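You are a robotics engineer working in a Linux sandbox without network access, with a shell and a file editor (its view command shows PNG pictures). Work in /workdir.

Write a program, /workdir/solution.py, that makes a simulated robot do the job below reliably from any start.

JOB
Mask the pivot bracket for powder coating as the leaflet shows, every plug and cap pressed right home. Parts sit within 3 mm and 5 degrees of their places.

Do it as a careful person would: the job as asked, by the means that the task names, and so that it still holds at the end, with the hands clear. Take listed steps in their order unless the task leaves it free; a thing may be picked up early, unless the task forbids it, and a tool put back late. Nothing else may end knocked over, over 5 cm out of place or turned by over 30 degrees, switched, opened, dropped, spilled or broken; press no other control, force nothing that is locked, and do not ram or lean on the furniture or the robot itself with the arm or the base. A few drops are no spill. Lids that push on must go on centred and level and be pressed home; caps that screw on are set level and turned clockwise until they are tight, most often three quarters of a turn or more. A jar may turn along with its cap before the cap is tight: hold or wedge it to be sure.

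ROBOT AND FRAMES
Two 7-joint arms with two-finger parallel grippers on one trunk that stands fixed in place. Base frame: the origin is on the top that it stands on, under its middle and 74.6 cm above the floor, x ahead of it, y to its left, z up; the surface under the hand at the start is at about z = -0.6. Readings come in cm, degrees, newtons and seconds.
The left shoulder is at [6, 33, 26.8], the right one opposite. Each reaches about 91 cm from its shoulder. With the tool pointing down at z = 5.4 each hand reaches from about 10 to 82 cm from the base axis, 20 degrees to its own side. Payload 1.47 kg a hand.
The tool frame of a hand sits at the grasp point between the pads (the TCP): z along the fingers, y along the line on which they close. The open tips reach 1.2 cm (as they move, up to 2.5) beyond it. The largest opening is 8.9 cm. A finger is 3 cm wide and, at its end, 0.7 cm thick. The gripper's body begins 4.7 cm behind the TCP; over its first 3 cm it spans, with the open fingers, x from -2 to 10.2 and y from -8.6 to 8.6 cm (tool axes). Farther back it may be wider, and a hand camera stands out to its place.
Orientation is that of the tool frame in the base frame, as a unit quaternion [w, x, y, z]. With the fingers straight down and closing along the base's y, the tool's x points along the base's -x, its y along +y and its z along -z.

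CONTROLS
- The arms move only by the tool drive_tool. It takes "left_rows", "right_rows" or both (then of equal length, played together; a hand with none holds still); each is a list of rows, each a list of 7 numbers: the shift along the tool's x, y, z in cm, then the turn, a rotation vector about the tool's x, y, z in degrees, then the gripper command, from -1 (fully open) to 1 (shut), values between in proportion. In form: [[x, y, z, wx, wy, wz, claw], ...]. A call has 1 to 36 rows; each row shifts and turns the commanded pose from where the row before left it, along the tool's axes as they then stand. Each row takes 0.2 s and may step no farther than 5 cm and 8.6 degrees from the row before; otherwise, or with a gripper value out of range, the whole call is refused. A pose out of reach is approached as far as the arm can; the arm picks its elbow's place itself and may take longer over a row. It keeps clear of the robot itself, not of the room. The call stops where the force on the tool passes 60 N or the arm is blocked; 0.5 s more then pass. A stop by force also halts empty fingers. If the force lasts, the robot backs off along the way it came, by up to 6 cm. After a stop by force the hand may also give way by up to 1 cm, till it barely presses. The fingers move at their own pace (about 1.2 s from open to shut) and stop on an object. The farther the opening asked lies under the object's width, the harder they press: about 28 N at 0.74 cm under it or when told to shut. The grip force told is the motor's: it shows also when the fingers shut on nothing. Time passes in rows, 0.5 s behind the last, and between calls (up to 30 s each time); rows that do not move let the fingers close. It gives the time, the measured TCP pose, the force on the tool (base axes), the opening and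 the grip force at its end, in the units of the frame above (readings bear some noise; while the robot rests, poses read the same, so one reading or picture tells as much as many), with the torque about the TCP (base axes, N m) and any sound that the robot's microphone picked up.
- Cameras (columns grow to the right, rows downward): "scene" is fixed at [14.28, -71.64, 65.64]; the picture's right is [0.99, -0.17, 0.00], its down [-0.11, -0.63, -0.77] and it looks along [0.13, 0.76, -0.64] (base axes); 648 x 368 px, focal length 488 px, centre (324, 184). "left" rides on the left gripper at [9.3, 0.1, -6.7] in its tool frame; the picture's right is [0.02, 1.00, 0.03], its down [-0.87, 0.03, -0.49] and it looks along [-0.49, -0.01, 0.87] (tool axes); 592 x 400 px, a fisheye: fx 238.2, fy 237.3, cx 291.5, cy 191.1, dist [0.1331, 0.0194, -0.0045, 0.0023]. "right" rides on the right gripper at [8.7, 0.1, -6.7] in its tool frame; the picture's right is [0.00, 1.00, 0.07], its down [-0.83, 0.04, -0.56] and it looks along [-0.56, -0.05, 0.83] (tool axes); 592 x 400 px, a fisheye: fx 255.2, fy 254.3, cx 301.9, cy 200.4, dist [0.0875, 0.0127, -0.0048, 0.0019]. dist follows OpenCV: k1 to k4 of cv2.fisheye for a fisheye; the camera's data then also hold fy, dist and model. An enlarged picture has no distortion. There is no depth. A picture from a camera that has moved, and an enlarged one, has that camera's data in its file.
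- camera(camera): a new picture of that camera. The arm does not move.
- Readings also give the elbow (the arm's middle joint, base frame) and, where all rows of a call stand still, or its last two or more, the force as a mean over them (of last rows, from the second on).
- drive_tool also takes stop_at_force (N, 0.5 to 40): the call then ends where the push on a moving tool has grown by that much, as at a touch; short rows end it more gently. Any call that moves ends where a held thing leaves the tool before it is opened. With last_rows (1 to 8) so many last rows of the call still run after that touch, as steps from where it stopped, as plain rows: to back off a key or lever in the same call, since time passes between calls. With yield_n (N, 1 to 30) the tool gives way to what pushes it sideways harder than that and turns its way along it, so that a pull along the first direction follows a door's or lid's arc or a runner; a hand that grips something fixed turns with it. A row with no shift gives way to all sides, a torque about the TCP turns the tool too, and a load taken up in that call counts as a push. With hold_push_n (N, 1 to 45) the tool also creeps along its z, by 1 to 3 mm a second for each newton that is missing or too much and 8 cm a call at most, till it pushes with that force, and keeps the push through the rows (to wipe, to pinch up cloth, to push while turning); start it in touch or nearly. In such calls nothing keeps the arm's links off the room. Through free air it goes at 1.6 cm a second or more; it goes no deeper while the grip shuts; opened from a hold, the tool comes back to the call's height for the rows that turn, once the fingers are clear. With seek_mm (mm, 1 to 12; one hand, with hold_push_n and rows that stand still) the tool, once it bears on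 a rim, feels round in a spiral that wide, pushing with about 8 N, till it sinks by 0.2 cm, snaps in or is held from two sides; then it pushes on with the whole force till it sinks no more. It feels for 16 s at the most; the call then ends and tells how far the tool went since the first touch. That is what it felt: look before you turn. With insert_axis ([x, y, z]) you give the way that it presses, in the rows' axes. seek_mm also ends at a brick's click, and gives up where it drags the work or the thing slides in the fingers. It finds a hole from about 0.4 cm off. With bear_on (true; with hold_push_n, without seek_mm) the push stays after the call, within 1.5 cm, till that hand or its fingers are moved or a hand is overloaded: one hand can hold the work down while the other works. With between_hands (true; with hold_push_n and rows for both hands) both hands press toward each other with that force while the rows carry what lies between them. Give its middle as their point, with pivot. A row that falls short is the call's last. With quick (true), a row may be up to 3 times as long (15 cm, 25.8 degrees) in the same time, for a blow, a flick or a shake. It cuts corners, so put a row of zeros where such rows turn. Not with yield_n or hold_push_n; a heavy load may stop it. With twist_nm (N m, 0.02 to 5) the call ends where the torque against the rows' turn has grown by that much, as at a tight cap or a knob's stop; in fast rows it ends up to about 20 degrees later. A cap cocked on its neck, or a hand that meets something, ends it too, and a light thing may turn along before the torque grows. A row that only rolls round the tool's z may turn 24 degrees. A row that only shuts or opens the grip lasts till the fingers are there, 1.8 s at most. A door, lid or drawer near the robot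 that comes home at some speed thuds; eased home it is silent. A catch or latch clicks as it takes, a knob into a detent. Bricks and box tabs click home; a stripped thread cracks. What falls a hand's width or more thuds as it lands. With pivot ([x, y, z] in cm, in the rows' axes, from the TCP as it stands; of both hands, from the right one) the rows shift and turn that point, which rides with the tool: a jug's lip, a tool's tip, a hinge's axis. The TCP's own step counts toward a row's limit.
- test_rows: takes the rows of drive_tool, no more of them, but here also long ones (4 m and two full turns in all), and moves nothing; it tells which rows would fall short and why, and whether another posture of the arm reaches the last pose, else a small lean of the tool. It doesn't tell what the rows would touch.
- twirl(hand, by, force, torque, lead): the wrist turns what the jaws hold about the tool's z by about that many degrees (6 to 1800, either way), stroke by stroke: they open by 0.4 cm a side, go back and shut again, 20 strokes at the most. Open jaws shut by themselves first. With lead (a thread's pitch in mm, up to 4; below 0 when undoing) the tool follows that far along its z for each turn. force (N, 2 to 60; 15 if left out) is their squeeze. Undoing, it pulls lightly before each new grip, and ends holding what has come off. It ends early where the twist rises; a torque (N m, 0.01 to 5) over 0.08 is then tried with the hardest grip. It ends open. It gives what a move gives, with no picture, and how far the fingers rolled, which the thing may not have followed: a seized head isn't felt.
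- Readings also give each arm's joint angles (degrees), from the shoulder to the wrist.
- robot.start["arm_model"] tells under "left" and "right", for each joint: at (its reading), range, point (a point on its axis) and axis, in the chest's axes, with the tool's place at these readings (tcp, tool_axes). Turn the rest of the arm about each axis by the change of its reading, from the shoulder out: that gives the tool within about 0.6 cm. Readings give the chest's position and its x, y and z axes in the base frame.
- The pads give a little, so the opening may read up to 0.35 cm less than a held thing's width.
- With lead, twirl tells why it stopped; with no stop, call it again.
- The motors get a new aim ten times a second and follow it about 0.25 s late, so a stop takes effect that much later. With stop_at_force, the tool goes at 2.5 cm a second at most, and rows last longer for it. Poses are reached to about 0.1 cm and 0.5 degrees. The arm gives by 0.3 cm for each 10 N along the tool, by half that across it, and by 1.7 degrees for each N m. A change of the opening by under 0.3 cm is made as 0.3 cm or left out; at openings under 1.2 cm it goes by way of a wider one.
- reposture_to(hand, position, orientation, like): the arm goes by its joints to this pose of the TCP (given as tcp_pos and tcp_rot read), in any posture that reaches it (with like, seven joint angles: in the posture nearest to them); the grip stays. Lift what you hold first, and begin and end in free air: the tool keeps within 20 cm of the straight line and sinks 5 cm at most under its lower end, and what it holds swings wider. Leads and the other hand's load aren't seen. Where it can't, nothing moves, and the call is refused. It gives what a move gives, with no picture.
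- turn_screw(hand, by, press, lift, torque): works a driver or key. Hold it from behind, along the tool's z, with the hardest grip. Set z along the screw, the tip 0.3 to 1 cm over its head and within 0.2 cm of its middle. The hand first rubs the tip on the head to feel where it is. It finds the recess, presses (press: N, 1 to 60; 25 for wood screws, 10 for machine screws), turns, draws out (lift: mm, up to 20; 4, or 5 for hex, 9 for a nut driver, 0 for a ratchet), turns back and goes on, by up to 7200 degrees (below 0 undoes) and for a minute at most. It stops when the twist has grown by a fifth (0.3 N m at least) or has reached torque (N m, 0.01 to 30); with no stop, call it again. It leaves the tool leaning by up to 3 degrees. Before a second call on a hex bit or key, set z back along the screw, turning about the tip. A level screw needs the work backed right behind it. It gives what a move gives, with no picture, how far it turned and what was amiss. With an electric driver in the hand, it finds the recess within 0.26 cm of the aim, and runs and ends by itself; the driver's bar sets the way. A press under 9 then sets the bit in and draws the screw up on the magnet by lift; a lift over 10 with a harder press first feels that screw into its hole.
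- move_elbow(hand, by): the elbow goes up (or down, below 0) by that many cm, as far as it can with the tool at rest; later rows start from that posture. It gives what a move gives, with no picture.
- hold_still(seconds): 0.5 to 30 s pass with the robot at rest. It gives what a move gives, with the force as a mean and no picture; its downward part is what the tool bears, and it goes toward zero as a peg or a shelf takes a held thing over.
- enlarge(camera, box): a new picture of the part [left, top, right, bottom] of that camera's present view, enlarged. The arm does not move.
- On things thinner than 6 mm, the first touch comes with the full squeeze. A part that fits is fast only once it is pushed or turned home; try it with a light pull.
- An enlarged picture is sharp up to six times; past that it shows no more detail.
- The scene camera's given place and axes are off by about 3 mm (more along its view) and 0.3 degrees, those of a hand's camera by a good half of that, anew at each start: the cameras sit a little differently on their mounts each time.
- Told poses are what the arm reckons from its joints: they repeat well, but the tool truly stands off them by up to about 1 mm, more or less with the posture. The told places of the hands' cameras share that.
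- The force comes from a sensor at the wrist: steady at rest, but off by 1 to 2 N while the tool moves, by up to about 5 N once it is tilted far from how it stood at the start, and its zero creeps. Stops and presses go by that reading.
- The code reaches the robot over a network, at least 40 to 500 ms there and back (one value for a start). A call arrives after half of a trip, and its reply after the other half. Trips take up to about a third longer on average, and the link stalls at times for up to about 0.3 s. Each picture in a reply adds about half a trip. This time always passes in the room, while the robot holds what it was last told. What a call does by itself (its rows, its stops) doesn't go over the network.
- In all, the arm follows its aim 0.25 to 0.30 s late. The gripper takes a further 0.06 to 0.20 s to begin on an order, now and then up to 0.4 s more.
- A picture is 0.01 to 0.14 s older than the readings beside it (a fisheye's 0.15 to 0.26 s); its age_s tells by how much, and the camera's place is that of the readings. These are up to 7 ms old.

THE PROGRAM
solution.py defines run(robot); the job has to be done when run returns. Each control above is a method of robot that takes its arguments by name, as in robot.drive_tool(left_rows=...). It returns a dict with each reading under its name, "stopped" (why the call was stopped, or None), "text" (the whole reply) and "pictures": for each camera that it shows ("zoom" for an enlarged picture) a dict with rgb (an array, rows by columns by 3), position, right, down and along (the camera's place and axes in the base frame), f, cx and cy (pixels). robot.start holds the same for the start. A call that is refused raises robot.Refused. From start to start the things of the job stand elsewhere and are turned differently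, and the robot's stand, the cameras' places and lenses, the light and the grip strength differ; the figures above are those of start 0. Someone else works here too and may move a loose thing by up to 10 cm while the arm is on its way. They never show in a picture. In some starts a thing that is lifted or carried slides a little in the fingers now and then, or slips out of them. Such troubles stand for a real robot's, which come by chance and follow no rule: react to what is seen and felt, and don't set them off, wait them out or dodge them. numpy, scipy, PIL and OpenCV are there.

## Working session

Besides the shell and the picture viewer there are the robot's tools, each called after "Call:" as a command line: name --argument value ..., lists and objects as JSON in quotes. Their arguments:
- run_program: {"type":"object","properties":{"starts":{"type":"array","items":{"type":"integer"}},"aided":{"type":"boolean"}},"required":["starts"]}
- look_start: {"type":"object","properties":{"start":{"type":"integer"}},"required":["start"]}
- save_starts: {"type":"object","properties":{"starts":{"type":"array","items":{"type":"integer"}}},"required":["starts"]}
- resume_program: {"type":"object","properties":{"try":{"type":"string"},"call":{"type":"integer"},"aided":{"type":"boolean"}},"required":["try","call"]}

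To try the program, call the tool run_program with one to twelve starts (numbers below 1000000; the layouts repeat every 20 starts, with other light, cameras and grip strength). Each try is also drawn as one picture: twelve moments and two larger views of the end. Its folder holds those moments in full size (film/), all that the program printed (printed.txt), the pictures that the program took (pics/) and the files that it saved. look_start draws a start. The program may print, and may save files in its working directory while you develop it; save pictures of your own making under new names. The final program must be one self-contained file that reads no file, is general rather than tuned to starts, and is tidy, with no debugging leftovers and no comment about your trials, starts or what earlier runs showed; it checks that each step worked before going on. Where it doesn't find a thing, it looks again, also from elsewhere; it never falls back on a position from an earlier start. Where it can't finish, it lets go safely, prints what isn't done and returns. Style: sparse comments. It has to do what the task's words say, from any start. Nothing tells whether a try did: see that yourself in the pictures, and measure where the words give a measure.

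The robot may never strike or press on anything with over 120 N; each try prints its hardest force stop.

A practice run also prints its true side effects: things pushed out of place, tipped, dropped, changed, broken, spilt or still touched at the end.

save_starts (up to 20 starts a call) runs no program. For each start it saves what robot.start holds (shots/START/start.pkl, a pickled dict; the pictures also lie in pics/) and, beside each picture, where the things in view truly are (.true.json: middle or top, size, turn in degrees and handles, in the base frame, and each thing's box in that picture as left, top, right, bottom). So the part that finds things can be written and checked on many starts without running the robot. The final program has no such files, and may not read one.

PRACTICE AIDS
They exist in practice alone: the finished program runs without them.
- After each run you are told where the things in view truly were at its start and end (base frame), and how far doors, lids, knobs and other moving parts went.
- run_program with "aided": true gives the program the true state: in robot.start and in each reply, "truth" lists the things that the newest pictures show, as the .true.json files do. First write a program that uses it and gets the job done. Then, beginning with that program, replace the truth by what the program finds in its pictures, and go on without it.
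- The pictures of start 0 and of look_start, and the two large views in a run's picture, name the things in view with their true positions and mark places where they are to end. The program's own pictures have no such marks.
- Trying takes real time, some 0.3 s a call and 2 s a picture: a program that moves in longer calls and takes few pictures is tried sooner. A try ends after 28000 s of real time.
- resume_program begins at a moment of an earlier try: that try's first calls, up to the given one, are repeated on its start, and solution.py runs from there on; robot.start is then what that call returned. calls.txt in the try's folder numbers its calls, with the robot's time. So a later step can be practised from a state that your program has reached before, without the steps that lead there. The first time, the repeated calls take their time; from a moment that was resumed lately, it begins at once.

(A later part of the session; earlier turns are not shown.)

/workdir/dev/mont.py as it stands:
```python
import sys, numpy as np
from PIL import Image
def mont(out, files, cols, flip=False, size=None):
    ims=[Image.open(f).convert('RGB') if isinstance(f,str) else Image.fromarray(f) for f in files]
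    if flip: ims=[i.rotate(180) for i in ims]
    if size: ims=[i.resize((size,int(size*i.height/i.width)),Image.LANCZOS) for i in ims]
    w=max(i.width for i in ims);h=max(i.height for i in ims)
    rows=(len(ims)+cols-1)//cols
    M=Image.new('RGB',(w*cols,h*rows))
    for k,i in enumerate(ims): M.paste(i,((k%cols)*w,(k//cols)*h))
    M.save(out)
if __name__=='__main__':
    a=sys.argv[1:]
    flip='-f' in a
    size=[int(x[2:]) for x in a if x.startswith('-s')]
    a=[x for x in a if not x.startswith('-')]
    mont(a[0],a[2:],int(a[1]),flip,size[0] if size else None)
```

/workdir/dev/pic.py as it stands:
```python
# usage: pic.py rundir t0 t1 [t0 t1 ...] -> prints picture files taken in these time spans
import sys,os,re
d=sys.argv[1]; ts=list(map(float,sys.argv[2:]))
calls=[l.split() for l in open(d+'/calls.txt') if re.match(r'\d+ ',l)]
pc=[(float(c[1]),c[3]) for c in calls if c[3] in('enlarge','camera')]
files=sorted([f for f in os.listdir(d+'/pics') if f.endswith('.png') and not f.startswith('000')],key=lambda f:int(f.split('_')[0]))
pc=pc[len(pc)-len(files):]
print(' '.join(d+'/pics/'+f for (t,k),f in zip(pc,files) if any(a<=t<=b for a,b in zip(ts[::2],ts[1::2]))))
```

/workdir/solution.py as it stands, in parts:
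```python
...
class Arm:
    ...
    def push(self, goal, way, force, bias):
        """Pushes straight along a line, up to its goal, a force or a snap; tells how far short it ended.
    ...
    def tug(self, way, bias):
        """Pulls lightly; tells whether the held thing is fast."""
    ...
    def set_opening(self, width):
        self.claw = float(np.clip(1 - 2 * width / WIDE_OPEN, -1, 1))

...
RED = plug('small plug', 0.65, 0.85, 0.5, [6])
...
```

```bash
cd /workdir && cat dev/pushstat.py; for s in 12 55 60 61 62 63; do echo == $s; grep -E "FIT|push 5 |push 17|tug|inspect|seated|snap" runs/040_start$s/out.txt | awk '/FIT/{k=$3; if(k=="<thin"||k=="<wide")exit; printf "\n%s ", k; next} /inspect/{printf "[y%s t%s sq%s] ", $5,$7,$NF; next} /snap/{printf "SNAP "; next} {sub(/lat.*/,""); $1=""; printf "%s |", $0}' | sed 's/  */ /g'; echo; done
```

```text
import glob,re,sys,numpy as np
R={}
for f in sorted(glob.glob('runs/0*_start*/out.txt')):
    if int(f[5:8])<int(sys.argv[1]): continue
    L=open(f).read().split('\n');kind=None;sq=0
    for i,l in enumerate(L):
        m=re.search(r'FIT <(\w+)',l)
        if m: kind=m[1]
        m=re.search(r'inspect.* w ([\d.]+) ([\d.]+)',l)
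        if m: sq=float(m[2])
        if ' push 5 ' in l:
            a=re.findall(r'(-?[\d.]+)/(-?\d+)',l)
            nxt=[x for x in L[i+1:i+6] if 'slid' not in x and '!' not in x][0]
            b=re.findall(r'(-?[\d.]+)/(-?\d+)',nxt) if ' push 17 ' in nxt else None
            R.setdefault(kind,[]).append((float(a[-1][0]),int(a[-1][1]),l.split()[-1],(float(b[-1][0]),int(b[-1][1]),nxt.split()[-1]) if b else None,sq,f[5:8]+'_'+f.split('start')[1].split('/')[0],l.split()[0]))
for k,v in R.items():
    print(k,len(v),np.histogram([x[0] for x in v],np.arange(0,1.11,0.1))[0])
    for x in sorted(v,key=lambda x:-x[0]):
        if x[0]>float(sys.argv[2]): print('  ',*x)
== 12

<medium [y-171 t-34 sq14.0] push 5 0.54/7 | push 17 0.43/10 0.09/11 -0.12/11 |SNAP 
<medium [y-171 t-30 sq13.6] push 5 0.63/2 0.60/5 | push 17 0.53/8 0.39/10 0.20/13 -0.08/12 | tug True 1.8 | seated True |SNAP 
<large [y-135 t-10 sq15.8] push 5 0.60/3 0.56/8 | push 17 0.39/11 -0.03/8 | tug True 1.7 | seated True |SNAP 
<small [y-120 t-10 sq15.3] push 5 0.58/5 0.44/10 | push 17 0.27/13 0.04/15 | seated True |SNAP 
<small [y-150 t20 sq16.3] push 5 0.58/3 0.52/8 | push 17 0.28/9 0.12/12 -0.15/10 | seated True |SNAP 
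<small [y-75 t20 sq15.2] push 5 0.63/2 0.52/7 | push 17 0.47/9 0.16/10 -0.06/11 | seated True |SNAP 
<small [y-120 t-36 sq15.5] push 5 0.54/6 | push 17 0.46/10 0.25/12 0.00/13 | seated False | seated False |
<small 
<small 
<small 
<small 
<small 
<small 
<small [y-120 t-36 sq16.2] push 5 0.54/5 | push 17 0.40/9 0.12/10 -0.03/13 | seated False | seated False |
<small 
<small 
<small 
<small 
<small 
== 55

<medium [y-165 t-30 sq16.4] push 5 0.58/4 0.53/9 | push 17 0.38/13 -0.04/11 |SNAP 
<medium [y-165 t-30 sq17.5] push 5 0.60/3 0.54/6 | push 17 0.52/10 0.41/11 0.38/14 -0.07/13 | seated True |SNAP 
<large [y-165 t-0 sq19.5] push 5 0.69/2 0.56/8 | push 17 0.49/13 0.14/11 0.12/14 0.05/17 | tug True 2.1 | push 17 0.04/5 | seated True |SNAP 
<small [y-120 t0 sq19.1] push 5 0.61/5 0.53/9 | push 17 0.45/11 0.03/10 | seated True |SNAP 
<small [y-120 t-0 sq19.8] push 5 0.59/4 0.54/8 | push 17 0.43/12 0.08/10 0.06/13 0.03/16 | seated True |SNAP 
<small [y-135 t0 sq19.8] push 5 0.62/3 0.57/11 | push 17 0.35/12 0.07/14 0.03/17 | tug True 5.1 | push 17 0.16/3 0.11/8 0.06/12 0.07/13 0.03/18 | seated True |SNAP 
<small [y-120 t-0 sq18.7] push 5 0.56/6 | push 17 0.47/10 0.14/9 0.14/12 -0.01/16 | tug True 3.1 | push 17 0.08/2 0.08/4 0.08/8 0.07/9 0.04/13 | seated True |SNAP 
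<small 
<small [y-135 t-36 sq20.6] push 5 0.58/5 | push 17 0.52/8 0.42/11 0.33/15 0.08/17 0.08/20 | tug True 1.8 | push 17 0.09/2 0.09/3 0.08/6 0.08/9 0.08/11 0.08/14 0.08/16 0.08/18 | seated True |SNAP 
== 60

<medium [y-177 t-30 sq19.7] push 5 0.59/3 0.49/9 | push 17 0.16/8 0.08/14 0.03/17 |SNAP 
<medium [y-177 t-35 sq19.2] push 5 0.45/6 | push 17 0.41/10 0.08/10 0.04/11 |SNAP 
<large 
<large 
<large 
<large 
<large 
<large [y-135 t-15 sq27.6] push 5 0.59/6 | push 17 0.30/6 0.20/12 0.14/15 0.09/19 | tug True 5.3 | push 17 0.10/4 0.10/8 0.10/12 0.09/14 0.08/18 | seated True |SNAP 
<small [y-135 t10 sq20.7] push 5 0.41/6 | push 17 0.36/14 0.05/15 0.02/13 | seated True |SNAP 
<small [y-90 t20 sq21.1] [y-105 t14 sq20.6] push 5 0.28/3 0.24/10 | push 17 0.17/17 | seated True |SNAP 
<small [y-90 t20 sq22.4] push 5 0.51/4 0.48/12 | push 17 0.41/14 0.09/13 0.04/17 | seated True |SNAP 
<small [y-120 t20 sq21.5] push 5 0.55/3 0.51/9 | push 17 0.18/10 0.13/12 0.06/16 0.02/17 | seated True |SNAP 
<small [y-120 t-30 sq22.3] push 5 0.51/5 | push 17 0.48/13 0.14/12 0.10/17 0.07/19 | seated True |SNAP 
== 61

<medium [y-175 t-30 sq20.9] push 5 0.69/4 0.65/9 | push 17 0.29/8 0.25/14 0.17/17 | tug True 2.4 | push 17 0.22/3 0.22/9 0.20/13 0.17/16 0.14/19 |SNAP 
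<medium [y-175 t-30 sq18.8] push 5 0.70/3 0.65/6 | push 17 0.63/10 0.52/12 0.49/15 0.15/16 0.13/18 | tug True 1.8 | push 17 0.22/4 0.21/5 0.20/9 0.20/11 0.15/15 0.12/16 0.09/18 | seated True |SNAP 
<large [y-165 t0 sq21.2] push 5 0.60/5 0.51/9 | push 17 0.24/9 0.18/14 0.13/16 0.09/20 | seated True |SNAP 
<small [y-120 t0 sq20.9] push 5 0.62/5 0.56/9 | push 17 0.26/9 0.22/15 0.14/19 | tug True 4.2 | push 17 0.28/3 0.27/7 0.23/11 0.19/16 0.10/20 | seated True |SNAP 
<small [y-135 t0 sq21.5] push 5 0.72/3 0.63/6 | push 17 0.57/10 0.50/14 0.22/12 0.19/18 | tug True 2.9 | push 17 0.25/3 0.24/7 0.24/11 0.21/15 0.17/18 | seated True |SNAP 
<small [y-90 t20 sq20.9] push 5 0.93/3 0.87/11 |[y-90 t20 sq22.2] [y-90 t24 sq22.0] push 5 0.79/2 0.62/10 | push 17 0.57/13 0.31/14 0.21/19 | tug True 3.2 | push 17 0.31/10 0.27/13 0.18/20 | seated True |SNAP 
<small [y-120 t-0 sq22.0] push 5 0.70/2 0.61/8 | push 17 0.51/11 0.22/12 0.22/16 0.11/19 | tug True 1.5 | push 17 0.15/5 0.15/9 0.15/10 0.14/15 0.13/17 | seated True |SNAP 
<small [y-120 t20 sq21.8] push 5 0.57/4 0.50/7 | push 17 0.41/10 0.11/10 0.11/15 0.09/17 | seated True |SNAP 
== 62

<medium [y-181 t-30 sq19.5] push 5 0.55/8 | push 17 0.39/13 0.14/15 0.07/21 |SNAP 
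<medium [y-1 t-1 sq18.7] push 5 0.56/7 | push 17 0.42/10 0.17/9 0.14/14 0.10/17 0.07/19 | tug True 2.6 | push 17 0.11/3 0.11/3 0.10/7 0.10/10 0.08/12 0.08/14 0.06/15 0.04/19 |SNAP 
<large 
<large 
<large [y165 t0 sq21.2] push 5 0.57/2 0.48/8 | push 17 0.40/13 0.12/13 0.11/18 | seated True |SNAP 
<small [y-135 t-0 sq22.9] push 5 0.51/5 0.46/11 | push 17 0.17/10 0.13/15 0.09/19 | seated True |SNAP 
<small [y-135 t0 sq22.2] push 5 0.56/8 | push 17 0.50/11 0.21/12 0.18/16 0.10/22 | tug True 3.7 | push 17 0.20/4 0.20/10 0.19/14 0.15/17 | seated True |SNAP 
<small [y-150 t-0 sq21.0] push 5 0.54/6 | push 17 0.26/6 0.11/16 0.04/19 | seated True |SNAP 
<small [y-135 t10 sq21.3] push 5 0.52/6 | push 17 0.44/12 0.16/10 0.13/14 0.10/19 | seated True |SNAP 
<small 
<small [y-150 t-41 sq22.1] push 5 0.57/4 0.48/7 | push 17 0.35/12 0.07/13 0.04/15 0.03/17 | seated True |SNAP 
== 63

<medium [y-188 t-30 sq18.5] push 5 0.62/2 0.52/8 | push 17 0.40/11 0.14/12 0.09/16 0.02/18 |SNAP 
<medium [y-188 t-30 sq19.7] push 5 0.57/6 | push 17 0.54/11 0.20/11 0.18/15 0.08/19 | tug True 1.5 | push 17 0.13/4 0.13/9 0.12/10 0.11/14 0.09/16 -0.08/17 |SNAP 
<large [y-180 t0 sq21.1] push 5 0.56/4 0.47/11 | push 17 0.17/9 0.14/14 0.12/17 | seated True |SNAP 
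<small [y-150 t0 sq20.6] push 5 0.63/2 0.51/8 | push 17 0.44/12 0.14/13 0.01/17 | seated True |SNAP 
<small [y-150 t-0 sq21.7] push 5 0.62/2 0.54/8 | push 17 0.43/13 0.15/14 0.05/16 -0.04/17 | seated True |SNAP 
<small [y-165 t0 sq21.6] push 5 0.57/3 0.47/10 | push 17 0.11/10 0.10/14 0.04/16 -0.05/17 | seated True |SNAP 
<small [y-135 t10 sq20.5] push 5 0.60/2 0.50/8 | push 17 0.39/13 0.13/12 0.08/15 -0.02/15 | seated True |SNAP 
<small 
<small [y-150 t-36 sq24.4] push 5 0.62/2 0.50/8 | push 17 0.38/12 0.12/14 0.08/17 | seated True |SNAP 
```

```bash
cd /workdir && head -3 runs/040_start12/calls.txt | cut -c1-200; awk '{print}' runs/040_start12/calls.txt | grep -nE " (56[3-9]|57[0-5])\.[0-9]" | cut -c1-220 | head -24
```

```text
1 0.1 s test_rows
2 3.0 s drive_tool
3 5.2 s reposture_to
498:498 564.2 s drive_tool
499:499 565.3 s drive_tool
500:500 566.4 s drive_tool
501:501 567.5 s drive_tool
502:502 568.5 s drive_tool
503:503 569.6 s drive_tool
504:504 570.8 s drive_tool
505:505 571.8 s drive_tool
506:506 572.9 s drive_tool
507:507 575.2 s drive_tool
```

```bash
cd /workdir && sed -n 492,514p runs/040_start12/calls.txt; cat > dev/r2.py <<'EOF'


def run(robot):
    np.set_printoptions(suppress=True, precision=2, linewidth=200)
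    robot.start['pictures']={h:robot.camera(camera=h)['pictures'][h] for h in ('left',)}
    arm = Arm(robot,'left'); arm.set_opening(2*RED.radius-0.9)
    def tell(tag):
        T=[t for t in arm.reply.get('truth',[]) if 'small' in t['name']]
        t=min(T,key=lambda t:norm(t['centre']-arm.tcp)) if T else None
        print(tag,arm.tcp,arm.yaw,arm.tilt,arm.force,arm.opening,arm.squeeze,t and (t['centre'],t['tilt'],(t['centre']-arm.tcp)@arm.axes))
    tell('start')
    r=robot.enlarge(camera='left',box=[200,150,400,350])
    for t in r['truth']: print(t)
    robot.enlarge(camera='scene',box=[330,60,470,200])
EOF
cat src/*.py dev/r2.py > solution.py
```

```text
492 555.9 s enlarge
493 556.3 s test_rows
494 556.7 s test_rows
495 561.4 s drive_tool
496 562.8 s drive_tool
497 562.9 s enlarge
498 564.2 s drive_tool
499 565.3 s drive_tool
500 566.4 s drive_tool
501 567.5 s drive_tool
502 568.5 s drive_tool
503 569.6 s drive_tool
504 570.8 s drive_tool
505 571.8 s drive_tool
506 572.9 s drive_tool
507 575.2 s drive_tool
508 576.2 s drive_tool
509 576.5 s test_rows
510 578.7 s drive_tool
511 578.9 s enlarge
512 579.2 s test_rows
513 580.7 s drive_tool
514 580.9 s enlarge
```

Call:
resume_program --try "040_start12" --call 505 --aided true

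```text
start 12: the program ran to its end; ended at 573 s after 3 calls; force stops 1, the hardest at 60 N; side effects: pm red2 is still touched; picture: runs/041_start12/film.png
truly, at the start (base frame, cm): medium masking plug middle [26.3, 17.1, 1.4], turned -166.0 degrees; medium masking plug middle [26.5, 11.6, 1.4], turned 134.0 degrees; large masking plug middle [26.2, 22.6, 1.4], turned 89.0 degrees; small masking plug middle [20.7, 22.4, 1.4], turned -138.0 degrees; small masking plug middle [20.8, 16.9, 1.4], turned 144.0 degrees; small masking plug middle [37.3, 14.4, -0.1], turned 79.0 degrees; small masking plug middle [18.8, 32.6, -0.1], turned -12.0 degrees; small masking plug middle [15.3, 16.8, 1.4], turned 53.0 degrees; thin masking cap middle [41.5, -35.5, 2.3], turned 42.0 degrees; thin masking cap middle [43.2, -40.9, 2.3], turned -148.0 degrees; thin masking cap middle [34.7, -37.6, 2.3], turned 58.0 degrees; thin masking cap middle [38.3, -41.5, 2.3], turned -44.0 degrees; wide masking cap middle [38.6, -28.6, 2.6], turned 114.0 degrees; wide masking cap middle [31.7, -33.8, 2.6], turned 74.0 degrees; leaflet middle [62.6, -10.5, 12.4], turned -76.0 degrees; plug board middle [20.8, 16.9, 0.0], turned -88.0 degrees
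truly, at the end (base frame, cm): medium masking plug middle [41.1, -14.4, 5.3], turned 99.0 degrees; medium masking plug middle [38.1, 4.6, 5.3], turned 99.0 degrees; large masking plug middle [38.5, -5.1, 3.8], turned 32.0 degrees; small masking plug middle [33.6, -5.8, 2.0], turned -113.0 degrees; small masking plug middle [32.4, 4.1, 2.0], turned 88.0 degrees; small masking plug middle [43.0, 0.3, 8.8], turned -132.0 degrees; small masking plug middle [18.8, 32.6, -0.1], turned -12.0 degrees; small masking plug middle [35.5, -15.7, 2.0], turned 177.0 degrees; thin masking cap middle [41.5, -35.5, 2.3], turned 42.0 degrees; thin masking cap middle [43.2, -40.9, 2.3], turned -148.0 degrees; thin masking cap middle [34.7, -37.6, 2.3], turned 58.0 degrees; thin masking cap middle [38.3, -41.5, 2.3], turned -44.0 degrees; wide masking cap middle [38.6, -28.6, 2.6], turned 114.0 degrees; wide masking cap middle [31.7, -33.8, 2.6], turned 74.0 degrees; leaflet middle [62.6, -10.5, 12.4], turned -76.0 degrees; plug board middle [20.8, 17.0, 0.0], turned -88.0 degrees
start [41.9  -1.6  10.44] -120.23211361037083 -36.19561348170603 [ 0.6 -1.5 13.3] 1.28 16.6 ([43.0, 0.3, 8.8], 2, array([-0.8 ,  0.03,  2.62]))
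{'name': 'medium masking plug', 'centre': [41.1, -14.4, 5.3], 'size': [2.3, 2.3, 3.4], 'yaw': 99.0, 'tilt': 90, 'foot_top_z': [4.2, 6.5]}
{'name': 'medium masking plug', 'centre': [38.1, 4.6, 5.3], 'size': [2.3, 2.3, 3.4], 'yaw': 99.0, 'tilt': 90, 'foot_top_z': [3.7, 6.9]}
{'name': 'large masking plug', 'centre': [38.5, -5.1, 3.8], 'size': [3.0, 3.0, 3.4], 'yaw': 32.0, 'tilt': 0, 'foot_top_z': [2.1, 5.5]}
{'name': 'small masking plug', 'centre': [33.6, -5.8, 2.0], 'size': [1.7, 1.7, 3.4], 'yaw': -113.0, 'tilt': 0, 'foot_top_z': [0.3, 3.7]}
{'name': 'small masking plug', 'centre': [32.4, 4.1, 2.0], 'size': [1.7, 1.7, 3.4], 'yaw': 88.0, 'tilt': 0, 'foot_top_z': [0.3, 3.7]}
{'name': 'small masking plug', 'centre': [43.0, 0.3, 8.8], 'size': [1.7, 1.7, 3.4], 'yaw': -132.0, 'tilt': 2, 'foot_top_z': [7.1, 10.5]}
{'name': 'small masking plug', 'centre': [18.8, 32.6, -0.1], 'size': [1.7, 1.7, 3.4], 'yaw': -12.0, 'tilt': 96, 'foot_top_z': [-1.1, 1.0]}
{'name': 'small masking plug', 'centre': [35.5, -15.7, 2.0], 'size': [1.7, 1.7, 3.4], 'yaw': 177.0, 'tilt': 0, 'foot_top_z': [0.3, 3.7]}
{'name': 'thin masking cap', 'centre': [41.5, -35.5, 2.3], 'size': [1.3, 1.3, 2.8], 'yaw': 42.0, 'tilt': 0, 'foot_top_z': [0.9, 3.7]}
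{'name': 'thin masking cap', 'centre': [43.2, -40.9, 2.3], 'size': [1.3, 1.3, 2.8], 'yaw': -148.0, 'tilt': 0, 'foot_top_z': [0.9, 3.7]}
{'name': 'thin masking cap', 'centre': [34.7, -37.6, 2.3], 'size': [1.3, 1.3, 2.8], 'yaw': 58.0, 'tilt': 0, 'foot_top_z': [0.9, 3.7]}
{'name': 'thin masking cap', 'centre': [38.3, -41.5, 2.3], 'size': [1.3, 1.3, 2.8], 'yaw': -44.0, 'tilt': 0, 'foot_top_z': [0.9, 3.7]}
{'name': 'wide masking cap', 'centre': [38.6, -28.6, 2.6], 'size': [1.9, 1.9, 3.4], 'yaw': 114.0, 'tilt': 0, 'foot_top_z': [0.9, 4.3]}
{'name': 'wide masking cap', 'centre': [31.7, -33.8, 2.6], 'size': [1.9, 1.9, 3.4], 'yaw': 74.0, 'tilt': 0, 'foot_top_z': [0.9, 4.3]}
{'name': 'leaflet', 'centre': [62.6, -10.5, 12.4], 'size': [42.0, 19.3, 26.5], 'yaw': -76.0, 'tilt': 0, 'foot_top_z': [-0.9, 25.6]}
{'name': 'plug board', 'centre': [20.8, 17.0, 0.0], 'size': [16.4, 16.4, 1.8], 'yaw': -88.0, 'tilt': 0, 'foot_top_z': [-0.9, 0.9]}
```

```bash
cd /workdir && python3 dev/pic.py runs/040_start12 815 822; cat src/d_bench.py
```

```text
runs/040_start12/pics/763_zoom.png runs/040_start12/pics/767_zoom.png
BOARD_TOP = 1.8
PLUG_BOARD, PEG_BOARD, TUB = (8.2, 8.2), (8.2, 6.0), (5.4, 5.4)
PEGS = [(x, y, BOARD_TOP) for x in (-5.2, 0, 5.2) for y in (-3, 3)]
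PEG_RADII = [0.58, 0.58, 0.3, 0.3, 0.3, 0.3]
TUB_TOP = 9.7
LEAFLET_SLOPE = 1.85
BRACKET_BOXES = [((-7.4, -13.6, -3), (7.8, 13.6, -1.2)), ((-6.8, -13, -3), (7.2, 13, 0)), ((3.2, -13, 0), (7.2, 13, 6)),
                 ((-1.2, 11.8, -3), (1.2, 16.3, 1.4)), ((-1.2, -16.3, -3), (1.2, -11.8, 1.4))]


def board_edges(half, eye):
    """The edges of a board's top, the foot of the sides that face an eye, and the tops of its pegs."""
    feet = [(points, along) for points, along in rectangle(half, 0, 0.8)
            if np.cross(along[0], Z) @ (eye - points[0]) > 3]
    pegs = [circle(peg + Z, radius - 0.06, 14) for peg, radius in zip(PEGS, PEG_RADII) if half == PEG_BOARD]
    return joined(rectangle(half, BOARD_TOP, 0.5) + feet + pegs)


def box_distance(points, low, high):
    gap = np.maximum(np.array(low) - points, points - np.array(high))
    return norm(np.maximum(gap, 0), axis=-1) + np.minimum(gap.max(-1), 0)


def block(frame, low, high):
    return lambda points: box_distance(frame.local(points), low, high)


def rod(foot, axis, length, radius):
    def distance(points):
        along = (points - foot) @ axis
        out = np.sqrt(np.maximum(((points - foot) ** 2).sum(-1) - along ** 2, 0))
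        return box_distance(np.stack([along, out], -1), (0, -radius), (length, radius))
    return distance


def clearance(points, solids):
    """The least distance, up to 2 cm, of each set of points from any of the solids."""
    middle = points.reshape(-1, 3).mean(0)
    span = norm(points - middle, axis=-1).max() + 2
    return np.min([np.full(points.shape[:-2], 2.0)] + [s(points).min(-1) for s in solids if s(middle) < span], 0)


class Seat:
    """A place on the bracket for a plug or cap, with the way along which it goes on."""

    def __init__(self, name, kind, base, way, stroke, rank=0):
        self.name, self.kind, self.stroke, self.rank = name, kind, stroke, rank
        self.local = Part(kind, base + way * (SHANK * kind.is_plug - kind.half), way)
        self.entry = 0.65 if kind.is_plug else 1.3
        self.empty()

    def empty(self):
        self.filled = self.snapped = self.pressed = False
        self.tries = self.presses = 0

    def part(self, frame, depth=None):
        """Its part with the nose a depth past the first touch; right home if none is given."""
        home = self.local.carried(frame.origin, frame.axes)
        return home.posed(home.centre + home.axis * (0 if depth is None else depth - self.stroke), home.axis)


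class Bench:
    """What stands on the bench."""

    def __init__(self, bracket, columns):
        self.bracket, self.columns = bracket, columns
        self.boards = {}
        self.leaflet = Frame(bracket.world([10, 0, -PLATE_OVER_TABLE]), bracket.yaw)
        self.tub = None
        self.parts = []
        self.seats = ([Seat('side port', BLUE, base, X, SHANK) for base in BRACKET_PORTS]
                      + [Seat('middle bore', GREEN, BRACKET_BORE, -Z, SHANK)]
                      + [Seat('hole', RED, base, -Z, SHANK, base[2] > 0) for base in BRACKET_HOLES]
                      + [Seat('stud', YELLOW, base, -Z, 2.2, base[0] < 0) for base in BRACKET_STUDS]
                      + [Seat('pin', ORANGE, base, -Z, 2.8) for base in BRACKET_PINS])

    @property
    def table(self):
        return self.bracket.origin[2] - PLATE_OVER_TABLE

    def all_parts(self, skip=None):
        """The loose and the seated parts, without one part or seat."""
        seated = [seat.part(self.bracket) for seat in self.seats if seat.filled and seat is not skip]
        return [part for part in self.parts if part is not skip] + seated

    def note(self, parts, apart):
        """Adds parts to the loose ones, unless they are known already."""
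        for part in sorted(parts, key=lambda p: -p.score):
            if all(norm((part.centre - other.centre)[:2]) > apart for other in self.all_parts()):
                self.parts.append(part)

    def find_furniture(self, views):
        images, flat = [np.log(grey(v)) for v in views], (self.table, self.table)
        rim = outline([(8, 21, 8 * LEAFLET_SLOPE), (0, 21, 0.1), (0, -21, 0.1), (8, -21, 8 * LEAFLET_SLOPE)], 2)
        x, y, _ = self.leaflet.origin
        frame, score = match_outline(views, images, rim,
                                     [(x - 6, x + 18), (y - 27, y + 27), flat, (-48, 48)], [1.5, 1.5, 1, 4], 0.4)
        if score > 0.6:
            self.leaflet = frame
        frame, score = match_outline(views, images, rectangle(TUB, TUB_TOP, 1.5),
                                     [(20, 75), (36, 66), flat, (-45, 45)], [1.5, 1.5, 1, 10], 0.4, TUB_TOP)
        if score > 0.68:
            self.tub = frame

    def find_board(self, half, views, palettes, ranges):
        """Looks for a board within ranges of x, y and yaw; tells whether it is there."""
        images = [np.clip(hues(p.balanced(v)).sum(-1), 0, 0.35) + 0.15 * np.log(grey(v))
                  for v, p in zip(views, palettes)]
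        for other in set(self.boards) - {half}:
            rim = self.boards[other].world(joined(rectangle(other, BOARD_TOP, 2) + rectangle(other, 0, 2))[0])
            for view, image in zip(views, images):
                if ((rim - view.eye) @ view.axes[:, 2]).min() > 1:
                    cv2.fillConvexPoly(image, cv2.convexHull(view.project(rim).astype(np.int32)), float('nan'))
        top, ranges = rectangle(half, BOARD_TOP, 1.2), [*ranges[:2], (self.table, self.table), ranges[2]]
        frame, score = match_outline(views, images, top, ranges, [1.5, 1.5, 1, 9], 0.35, BOARD_TOP)
        rim = frame.world(joined(top)[0])
        seen = np.any([v.shows(rim) for v in views], 0).mean()
        if seen < 0.55 or score < 0.7 * seen:
            return False
        if half == PEG_BOARD:
            frame = min((frame, Frame(frame.origin, frame.yaw + 180)), key=lambda f: self.light_on_wide_pegs(f, views))

        def place(x):
            return Frame(frame.origin + x * [1, 1, 0], frame.yaw + 8 * x[2])

        nearest = sorted(views, key=lambda v: norm(v.eye - frame.origin))[:2]
        shift, _ = fit_edges(nearest, lambda eye: board_edges(half, eye), place, lambda x: x / 0.3,
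                             np.zeros(3), (0.6, 0.3, 0.15))
        self.boards[half] = place(shift)
        return True

    def board_tops(self):
        return np.array([frame.world((x, y, BOARD_TOP)) for (a, b), frame in self.boards.items()
                         for x in np.arange(0.7 - a, a - 0.5) for y in np.arange(0.7 - b, b - 0.5)]).reshape(-1, 3)

    @staticmethod
    def light_on_wide_pegs(frame, views):
        tops = frame.world(joined([circle(np.add(peg, Z), 0.42, 12) for peg in PEGS[:2]])[0])
        lights = [sample(np.log(grey(v)), v.project(tops[v.shows(tops)])) for v in views]
        return np.mean(np.concatenate(lights + [[5.0]]))

    def floors(self, view, pixel):
        """The heights on which a part seen at a pixel may rest, and whether they have holes."""
        tops = [(frame, (0, 0), half, BOARD_TOP, half == PLUG_BOARD) for half, frame in self.boards.items()]
        tops += [(self.bracket, (-1.8, 0), (5, 13), 0, True), (self.bracket, (5.2, 0), (2, 13), 6, True),
                 (self.bracket, (0, 0), (1, 1), 1.8, True)]
        floors, bare = [], True
        for frame, middle, half, z, holes in tops:
            outside = (np.abs(frame.local(view.at_height(pixel, frame.origin[2] + z + 1))[:2] - middle) - half).max()
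            if outside < 1.2:
                floors.append((frame.origin[2] + z, holes))
            bare &= outside > -1.2
        return floors + [(self.table, False)] * bool(bare)

    def may_hold(self, view, pixel):
        """Whether a pixel shows the part of the bench that the hands work on, not the leaflet."""
        spot = view.at_height(pixel, self.table + 1)
        sight = spot + np.linspace(0, 1, 60)[:, None] * (view.eye - spot)
        return -3 < spot[0] < 72 and abs(spot[1]) < 62 and self.leaflet_distance(sight).min() > 0

    def leaflet_distance(self, points):
        local = self.leaflet.local(points)
        above = local @ unit([-LEAFLET_SLOPE, 0, 1])
        return np.maximum(box_distance(local, (0, -21, -5), (19.3, 21, 26.5)), above)

    def grounds(self):
        """The solids with level tops, whose heights are known well."""
        return ([lambda points: points[..., 2] - self.table]
                + [block(frame, (-x, -y, -5), (x, y, BOARD_TOP)) for (x, y), frame in self.boards.items()]
                + [block(self.bracket, *box) for box in BRACKET_BOXES])

    def ports(self):
        return [rod(self.bracket.world(port), self.bracket.axes[:, 0], 1.6, 1.45) for port in BRACKET_PORTS]

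    def cover(self, spot, sight):
        """How far the bracket's wall and ports reach over a part at a spot, seen along a line of sight."""
        solids = self.ports() + [block(self.bracket, *BRACKET_BOXES[2])]
        return 2 - clearance(spot - np.arange(2, 9, 0.5)[:, None] * sight, solids)

    def obstacles(self, skip=None):
        """All other solids, without one part or seat."""
        frame = self.bracket
        solids = [self.leaflet_distance, rod(frame.origin, Z, 1.8, 1.95)] + self.ports()
        solids += [rod(foot, Z, 40, 6.2) for foot in self.columns]
        solids += [rod(seat.part(frame).nose, Z, seat.stroke, seat.kind.radius - 0.27)
                   for seat in self.seats if not seat.kind.is_plug and seat is not skip]
        if self.tub:
            solids.append(block(self.tub, (-6, -6, -5), (6, 6, TUB_TOP)))
        if PEG_BOARD in self.boards:
            solids += [rod(peg, Z, 1.0, radius) for peg, radius in zip(self.boards[PEG_BOARD].world(PEGS), PEG_RADII)
                       if not (isinstance(skip, Part) and norm((skip.centre - peg)[:2]) < 0.5)]
        for part in self.all_parts(skip):
            solids += [rod(part.at(0), part.axis, 2 * part.kind.half, part.kind.radius),
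                       rod(part.at(part.kind.held), part.axis, 0.3, part.kind.widest)]
        return solids
```

```bash
cd /workdir && python3 dev/mont.py /tmp/m.png 2 -s600 runs/040_start12/pics/763_zoom.png runs/040_start12/pics/767_zoom.png
```

```text
(no output)
```

View /tmp/m.png

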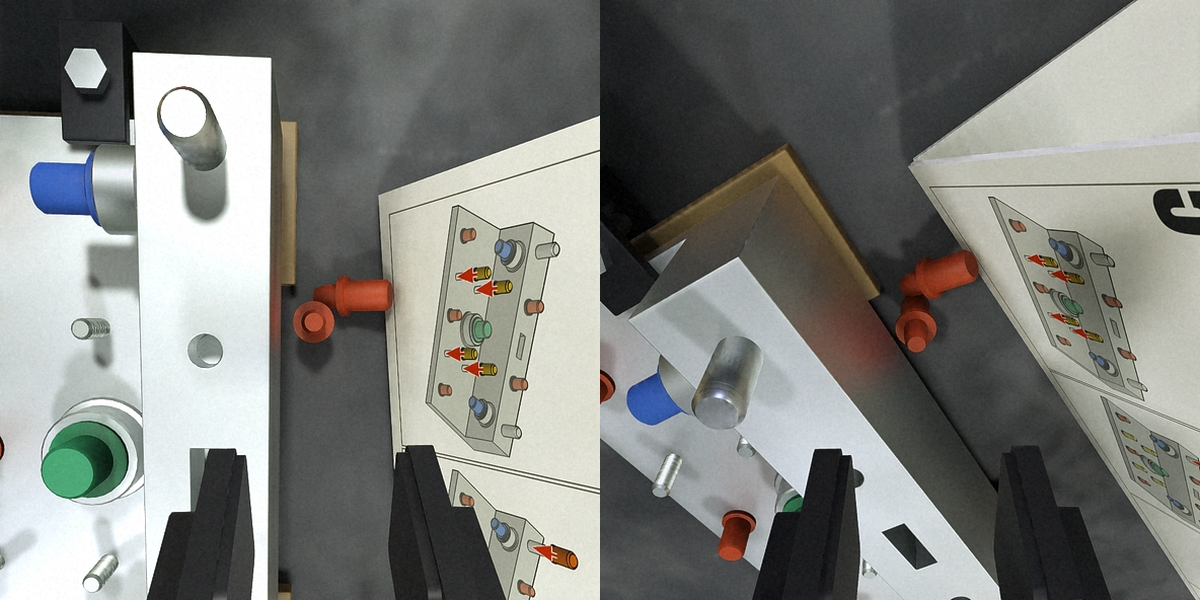

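```bash
cd /workdir && cat > dev/r2.py <<'EOF'


def run(robot):
    np.set_printoptions(suppress=True, precision=2, linewidth=200)
    robot.start['pictures']={h:robot.camera(camera=h)['pictures'][h] for h in ('left',)}
    arm = Arm(robot,'left'); arm.set_opening(2*RED.radius-0.9)
    def tell(tag):
        r=robot.enlarge(camera='left',box=[200,150,400,350])
        T=[t for t in r.get('truth',[]) if 'small' in t['name']]
        t=min(T,key=lambda t:norm(t['centre']-arm.tcp)) if T else None
        print(tag,arm.tcp,arm.force,arm.opening,arm.squeeze,t and (t['centre'],t['tilt'],(t['centre']-arm.tcp)@arm.axes))
    tell('start'); goal=arm.tcp.copy(); bias=np.array([0.7,-0.2,0.9])
    arm.aim=arm.aim-0.4*Z
    print(arm.tug(Z,bias)); tell('tug')
    print(arm.push(goal-0.5*Z,-Z,17,bias)); tell('push')
    print(arm.tug(Z,bias)); tell('tug')
EOF
cat src/*.py dev/r2.py > solution.py
```

```text
(no output)
```

Call:
resume_program --try "040_start12" --call 505 --aided true

```text
start 12: the program ran to its end; ended at 588 s after 21 calls; force stops 0; side effects: pm red2 is still touched; picture: runs/042_start12/film.png
truly, at the start (base frame, cm): medium masking plug middle [26.3, 17.1, 1.4], turned -166.0 degrees; medium masking plug middle [26.5, 11.6, 1.4], turned 134.0 degrees; large masking plug middle [26.2, 22.6, 1.4], turned 89.0 degrees; small masking plug middle [20.7, 22.4, 1.4], turned -138.0 degrees; small masking plug middle [20.8, 16.9, 1.4], turned 144.0 degrees; small masking plug middle [37.3, 14.4, -0.1], turned 79.0 degrees; small masking plug middle [18.8, 32.6, -0.1], turned -12.0 degrees; small masking plug middle [15.3, 16.8, 1.4], turned 53.0 degrees; thin masking cap middle [41.5, -35.5, 2.3], turned 42.0 degrees;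 thin masking cap middle [43.2, -40.9, 2.3], turned -148.0 degrees; thin masking cap middle [34.7, -37.6, 2.3], turned 58.0 degrees; thin masking cap middle [38.3, -41.5, 2.3], turned -44.0 degrees; wide masking cap middle [38.6, -28.6, 2.6], turned 114.0 degrees; wide masking cap middle [31.7, -33.8, 2.6], turned 74.0 degrees; leaflet middle [62.6, -10.5, 12.4], turned -76.0 degrees; plug board middle [20.8, 16.9, 0.0], turned -88.0 degrees
truly, at the end (base frame, cm): medium masking plug middle [41.1, -14.4, 5.3], turned 99.0 degrees; medium masking plug middle [38.1, 4.6, 5.3], turned 99.0 degrees; large masking plug middle [38.5, -5.1, 3.8], turned 32.0 degrees; small masking plug middle [33.6, -5.8, 2.0], turned -113.0 degrees; small masking plug middle [32.4, 4.1, 2.0], turned 88.0 degrees; small masking plug middle [42.9, 0.4, 9.1], turned -132.0 degrees; small masking plug middle [18.8, 32.6, -0.1], turned -12.0 degrees; small masking plug middle [35.5, -15.7, 2.0], turned 177.0 degrees; thin masking cap middle [41.5, -35.5, 2.3], turned 42.0 degrees; thin masking cap middle [43.2, -40.9, 2.3], turned -148.0 degrees; thin masking cap middle [34.7, -37.6, 2.3], turned 58.0 degrees; thin masking cap middle [38.3, -41.5, 2.3], turned -44.0 degrees; wide masking cap middle [38.6, -28.6, 2.6], turned 114.0 degrees; wide masking cap middle [31.7, -33.8, 2.6], turned 74.0 degrees; leaflet middle [62.6, -10.5, 12.4], turned -76.0 degrees; plug board middle [20.8, 17.0, 0.0], turned -88.0 degrees
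start [41.9  -1.6  10.44] [ 0.6 -1.5 13.3] 1.28 16.6 ([43.0, 0.3, 8.8], 2, array([-0.8 ,  0.03,  2.62]))
True
tug [41.86 -1.52 10.72] [ 4.1 -4.2 -0.7] 1.28 16.5 ([42.9, 0.4, 9.1], 3, array([-0.83,  0.06,  2.59]))
0.47000000000000064
push [41.94 -1.65 10.41] [-0.6  3.2 22.8] 1.28 16.9 ([43.0, 0.3, 8.8], 2, array([-0.82,  0.05,  2.61]))
True
tug [41.86 -1.53 10.67] [ 2.6 -4.  -0.6] 1.28 16.3 ([42.9, 0.4, 9.1], 3, array([-0.86,  0.07,  2.55]))
```

```bash
cd /workdir && grep -n "SHANK" src/c_parts.py src/b_scene.py | head -5; sed -n 1,40p src/c_parts.py; cat > dev/r2.py <<'EOF'


def run(robot):
    np.set_printoptions(suppress=True, precision=2, linewidth=200)
    robot.start['pictures']={h:robot.camera(camera=h)['pictures'][h] for h in ('left',)}
    arm = Arm(robot,'left'); arm.set_opening(2*RED.radius-0.9)
    def tell(tag):
        r=robot.enlarge(camera='left',box=[200,150,400,350])
        T=[t for t in r.get('truth',[]) if 'small' in t['name']]
        t=min(T,key=lambda t:norm(t['centre']-arm.tcp)) if T else None
        print(tag,arm.tcp-goal,arm.force-bias,arm.reply['left_ft_torque'],t and (t['centre'],t['tilt'],(t['centre']-arm.tcp)@arm.axes))
    goal=np.array([41.865,-1.66,10.44]); bias=arm.force
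    tell('start')
    d=Arm.drive
    def dr(s,*a,**k):
        r=d(s,*a,**k);tell('   ');return r
    Arm.drive=dr
    print(arm.push(goal,-Z,5,bias))
    print(arm.push(goal-0.5*Z,-Z,17,bias))
    print(arm.tug(Z,bias))
    print(arm.push(goal-0.5*Z,-Z,26,bias))
    print(arm.tug(Z,bias))
EOF
cat src/*.py dev/r2.py > solution.py
```

```text
src/c_parts.py:34:SHANK = 1.2
src/c_parts.py:233:            yield Part(kind, view.at_height(pixel, floor + kind.half - SHANK), -Z, sunk=True)
class Kind:
    """A kind of plug or cap: its profile as (distance from the middle toward the nose, radius)."""

    def __init__(self, name, profile, held, rests):
        self.name, self.is_plug = name, name.endswith('plug')
        self.half = profile[-1][0] / 2
        self.profile = np.array(profile, float) - [self.half, 0]
        self.radius, self.widest = profile[1][1], self.profile[:, 1].max()
        self.held = held
        self.rests = rests

    def reach(self, axis, direction):
        """How far it stands out from its middle in a direction."""
        along = axis @ direction
        return (self.profile @ [along, np.sqrt(max(0, 1 - along ** 2))]).max()


def plug(name, head, flange, shank, rests):
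    return Kind(name, [(0, head - 0.17), (0.18, head), (1.92, head), (1.92, flange), (2.19, flange),
                       (2.19, shank), (2.92, shank), (3.4, shank - 0.17)], 1.92, rests)


def cap(name, radius, length):
    return Kind(name, [(0, radius - 0.16), (0.21, radius), (length - 0.24, radius),
                       (length - 0.24, radius + 0.08), (length, radius + 0.08)], length - 0.24, [0])


BLUE = plug('medium plug', 0.8, 1.15, 0.8, [11, -20])
GREEN = plug('large plug', 1.0, 1.5, 1.2, [-20, 15])
RED = plug('small plug', 0.65, 0.85, 0.5, [6])
YELLOW = cap('thin cap', 0.67, 2.77)
ORANGE = cap('wide cap', 0.97, 3.36)
KINDS = [BLUE, GREEN, RED, YELLOW, ORANGE]
SHANK = 1.2
WIDE_SEARCH = (0.5, 0.4, 0.25, 0.15, 0.1, 0.06)


def across(axis):
    u = unit(np.cross(axis, Z if abs(axis[2]) < 0.9 else X))
    return u, np.cross(axis, u)
```

Call:
resume_program --try "040_start12" --call 496 --aided true

```text
start 12: the program ran to its end; ended at 596 s after 52 calls; force stops 1, the hardest at 60 N; side effects: pm red2 is still touched; picture: runs/043_start12/film.png
truly, at the start (base frame, cm): medium masking plug middle [26.3, 17.1, 1.4], turned -166.0 degrees; medium masking plug middle [26.5, 11.6, 1.4], turned 134.0 degrees; large masking plug middle [26.2, 22.6, 1.4], turned 89.0 degrees; small masking plug middle [20.7, 22.4, 1.4], turned -138.0 degrees; small masking plug middle [20.8, 16.9, 1.4], turned 144.0 degrees; small masking plug middle [37.3, 14.4, -0.1], turned 79.0 degrees; small masking plug middle [18.8, 32.6, -0.1], turned -12.0 degrees; small masking plug middle [15.3, 16.8, 1.4], turned 53.0 degrees; thin masking cap middle [41.5, -35.5, 2.3], turned 42.0 degrees; thin masking cap middle [43.2, -40.9, 2.3], turned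 -148.0 degrees; thin masking cap middle [34.7, -37.6, 2.3], turned 58.0 degrees; thin masking cap middle [38.3, -41.5, 2.3], turned -44.0 degrees; wide masking cap middle [38.6, -28.6, 2.6], turned 114.0 degrees; wide masking cap middle [31.7, -33.8, 2.6], turned 74.0 degrees; leaflet middle [62.6, -10.5, 12.4], turned -76.0 degrees; plug board middle [20.8, 16.9, 0.0], turned -88.0 degrees
truly, at the end (base frame, cm): medium masking plug middle [41.1, -14.4, 5.3], turned 99.0 degrees; medium masking plug middle [38.1, 4.6, 5.3], turned 99.0 degrees; large masking plug middle [38.5, -5.1, 3.8], turned 32.0 degrees; small masking plug middle [33.6, -5.8, 2.0], turned -113.0 degrees; small masking plug middle [32.4, 4.1, 2.0], turned 88.0 degrees; small masking plug middle [43.0, 0.2, 9.2], turned -131.0 degrees; small masking plug middle [18.8, 32.6, -0.1], turned -12.0 degrees; small masking plug middle [35.5, -15.7, 2.0], turned 177.0 degrees; thin masking cap middle [41.5, -35.5, 2.3], turned 42.0 degrees; thin masking cap middle [43.2, -40.9, 2.3], turned -148.0 degrees; thin masking cap middle [34.7, -37.6, 2.3], turned 58.0 degrees; thin masking cap middle [38.3, -41.5, 2.3], turned -44.0 degrees; wide masking cap middle [38.6, -28.6, 2.6], turned 114.0 degrees; wide masking cap middle [31.7, -33.8, 2.6], turned 74.0 degrees; leaflet middle [62.6, -10.5, 12.4], turned -76.0 degrees; plug board middle [20.8, 17.0, 0.0], turned -88.0 degrees
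 0.   1.3] [0.01, -0.02, 0.03] ([43.0, 0.2, 9.0], 0, array([-0.54,  0.01,  2.95]))
    [ 0.06 -0.07  0.53] [0.2 0.6 5.7] [0.13, -0.07, 0.02] ([43.0, 0.2, 8.9], 0, array([-0.56,  0.03,  2.97]))
0.5300000000000011
    [ 0.04 -0.06  0.42] [ 0.7  0.1 10.1] [0.2, -0.12, 0.02] ([43.0, 0.2, 8.9], 0, array([-0.62,  0.02,  2.89]))
    [ 0.   -0.03  0.23] [ 1.1 -1.  11.6] [0.15, -0.16, -0.01] ([43.0, 0.2, 8.8], 1, array([-0.68, -0.02,  2.81]))
    [-0.04  0.01 -0.04] [ 1.  -0.8 13.9] [0.18, -0.09, -0.05] ([42.9, 0.3, 8.8], 1, array([-0.86,  0.06,  2.6 ]))
    [-0.04  0.01 -0.04] [-0.9  0.4 21.7] [0.25, 0.0, -0.03] ([42.9, 0.3, 8.8], 1, array([-0.85,  0.07,  2.6 ]))
0.46000000000000085
    [ 0.02 -0.01  0.07] [-0.2  0.5  3.1] [0.05, 0.01, 0.05] ([42.9, 0.2, 8.9], 1, array([-0.77,  0.05,  2.56]))
    [ 0.02 -0.01  0.12] [0.1 0.4 2. ] [0.02, 0.02, 0.04] ([42.9, 0.2, 8.9], 1, array([-0.75,  0.05,  2.59]))
    [-0.02 -0.03  0.22] [ 0.1 -0.1  0.2] [0.01, 0.01, 0.03] ([42.9, 0.2, 9.0], 1, array([-0.79,  0.02,  2.61]))
    [-0.01 -0.01  0.33] [-0.1  0.  -0.3] [0.01, -0.01, 0.02] ([42.9, 0.2, 9.2], 1, array([-0.82,  0.03,  2.53]))
    [-0.01  0.    0.44] [-0.1  0.1 -0.2] [-0.01, -0.01, 0.02] ([42.9, 0.2, 9.2], 1, array([-0.75,  0.02,  2.61]))
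False
    [0.   0.   0.17] [-0.1  0.3  2.3] [0.04, -0.03, 0.03] ([42.9, 0.2, 9.0], 1, array([-0.78,  0.03,  2.55]))
    [ 0.02 -0.08  0.07] [0.2 1.  7.3] [0.13, -0.07, 0.03] ([42.9, 0.2, 8.9], 1, array([-0.81,  0.09,  2.59]))
    [ 0.02 -0.07  0.02] [-0.6  0.  10.7] [0.18, -0.09, 0.03] ([43.0, 0.2, 8.9], 1, array([-0.88,  0.01,  2.57]))
    [-0.04 -0.06 -0.03] [ 1.1 -1.9 15.2] [0.17, -0.13, 0.01] ([42.9, 0.2, 8.8], 1, array([-0.83,  0.05,  2.59]))
    [-0.04 -0.06 -0.03] [-0.9 -0.7 22.9] [0.26, -0.03, 0.03] ([42.9, 0.2, 8.8], 1, array([-0.83,  0.05,  2.59]))
    [-0.04 -0.05 -0.03] [-2.5 -1.5 28.3] [0.28, 0.04, 0.07] ([42.9, 0.2, 8.8], 1, array([-0.83,  0.05,  2.59]))
0.47000000000000064
    [ 0.04 -0.08  0.07] [0.  0.3 3.2] [0.09, -0.02, 0.03] ([43.0, 0.2, 8.9], 1, array([-0.85,  0.02,  2.61]))
    [ 0.04 -0.08  0.1 ] [0.2 0.1 1.7] [0.05, 0.0, 0.04] ([43.0, 0.2, 9.0], 1, array([-0.9 ,  0.02,  2.55]))
    [ 0.   -0.05  0.22] [-0.1  0.   0.1] [0.0, 0.01, 0.02] ([42.9, 0.2, 9.1], 1, array([-0.85,  0.06,  2.53]))
    [-0.01 -0.08  0.32] [ 0.1  0.  -0.2] [0.02, 0.02, 0.04] ([43.0, 0.2, 9.2], 1, array([-0.91, -0.02,  2.58]))
    [ 0.03 -0.05  0.43] [ 0.2  0.  -0.2] [0.01, 0.02, 0.04] ([43.0, 0.2, 9.3], 1, array([-0.87, -0.01,  2.56]))
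False
```

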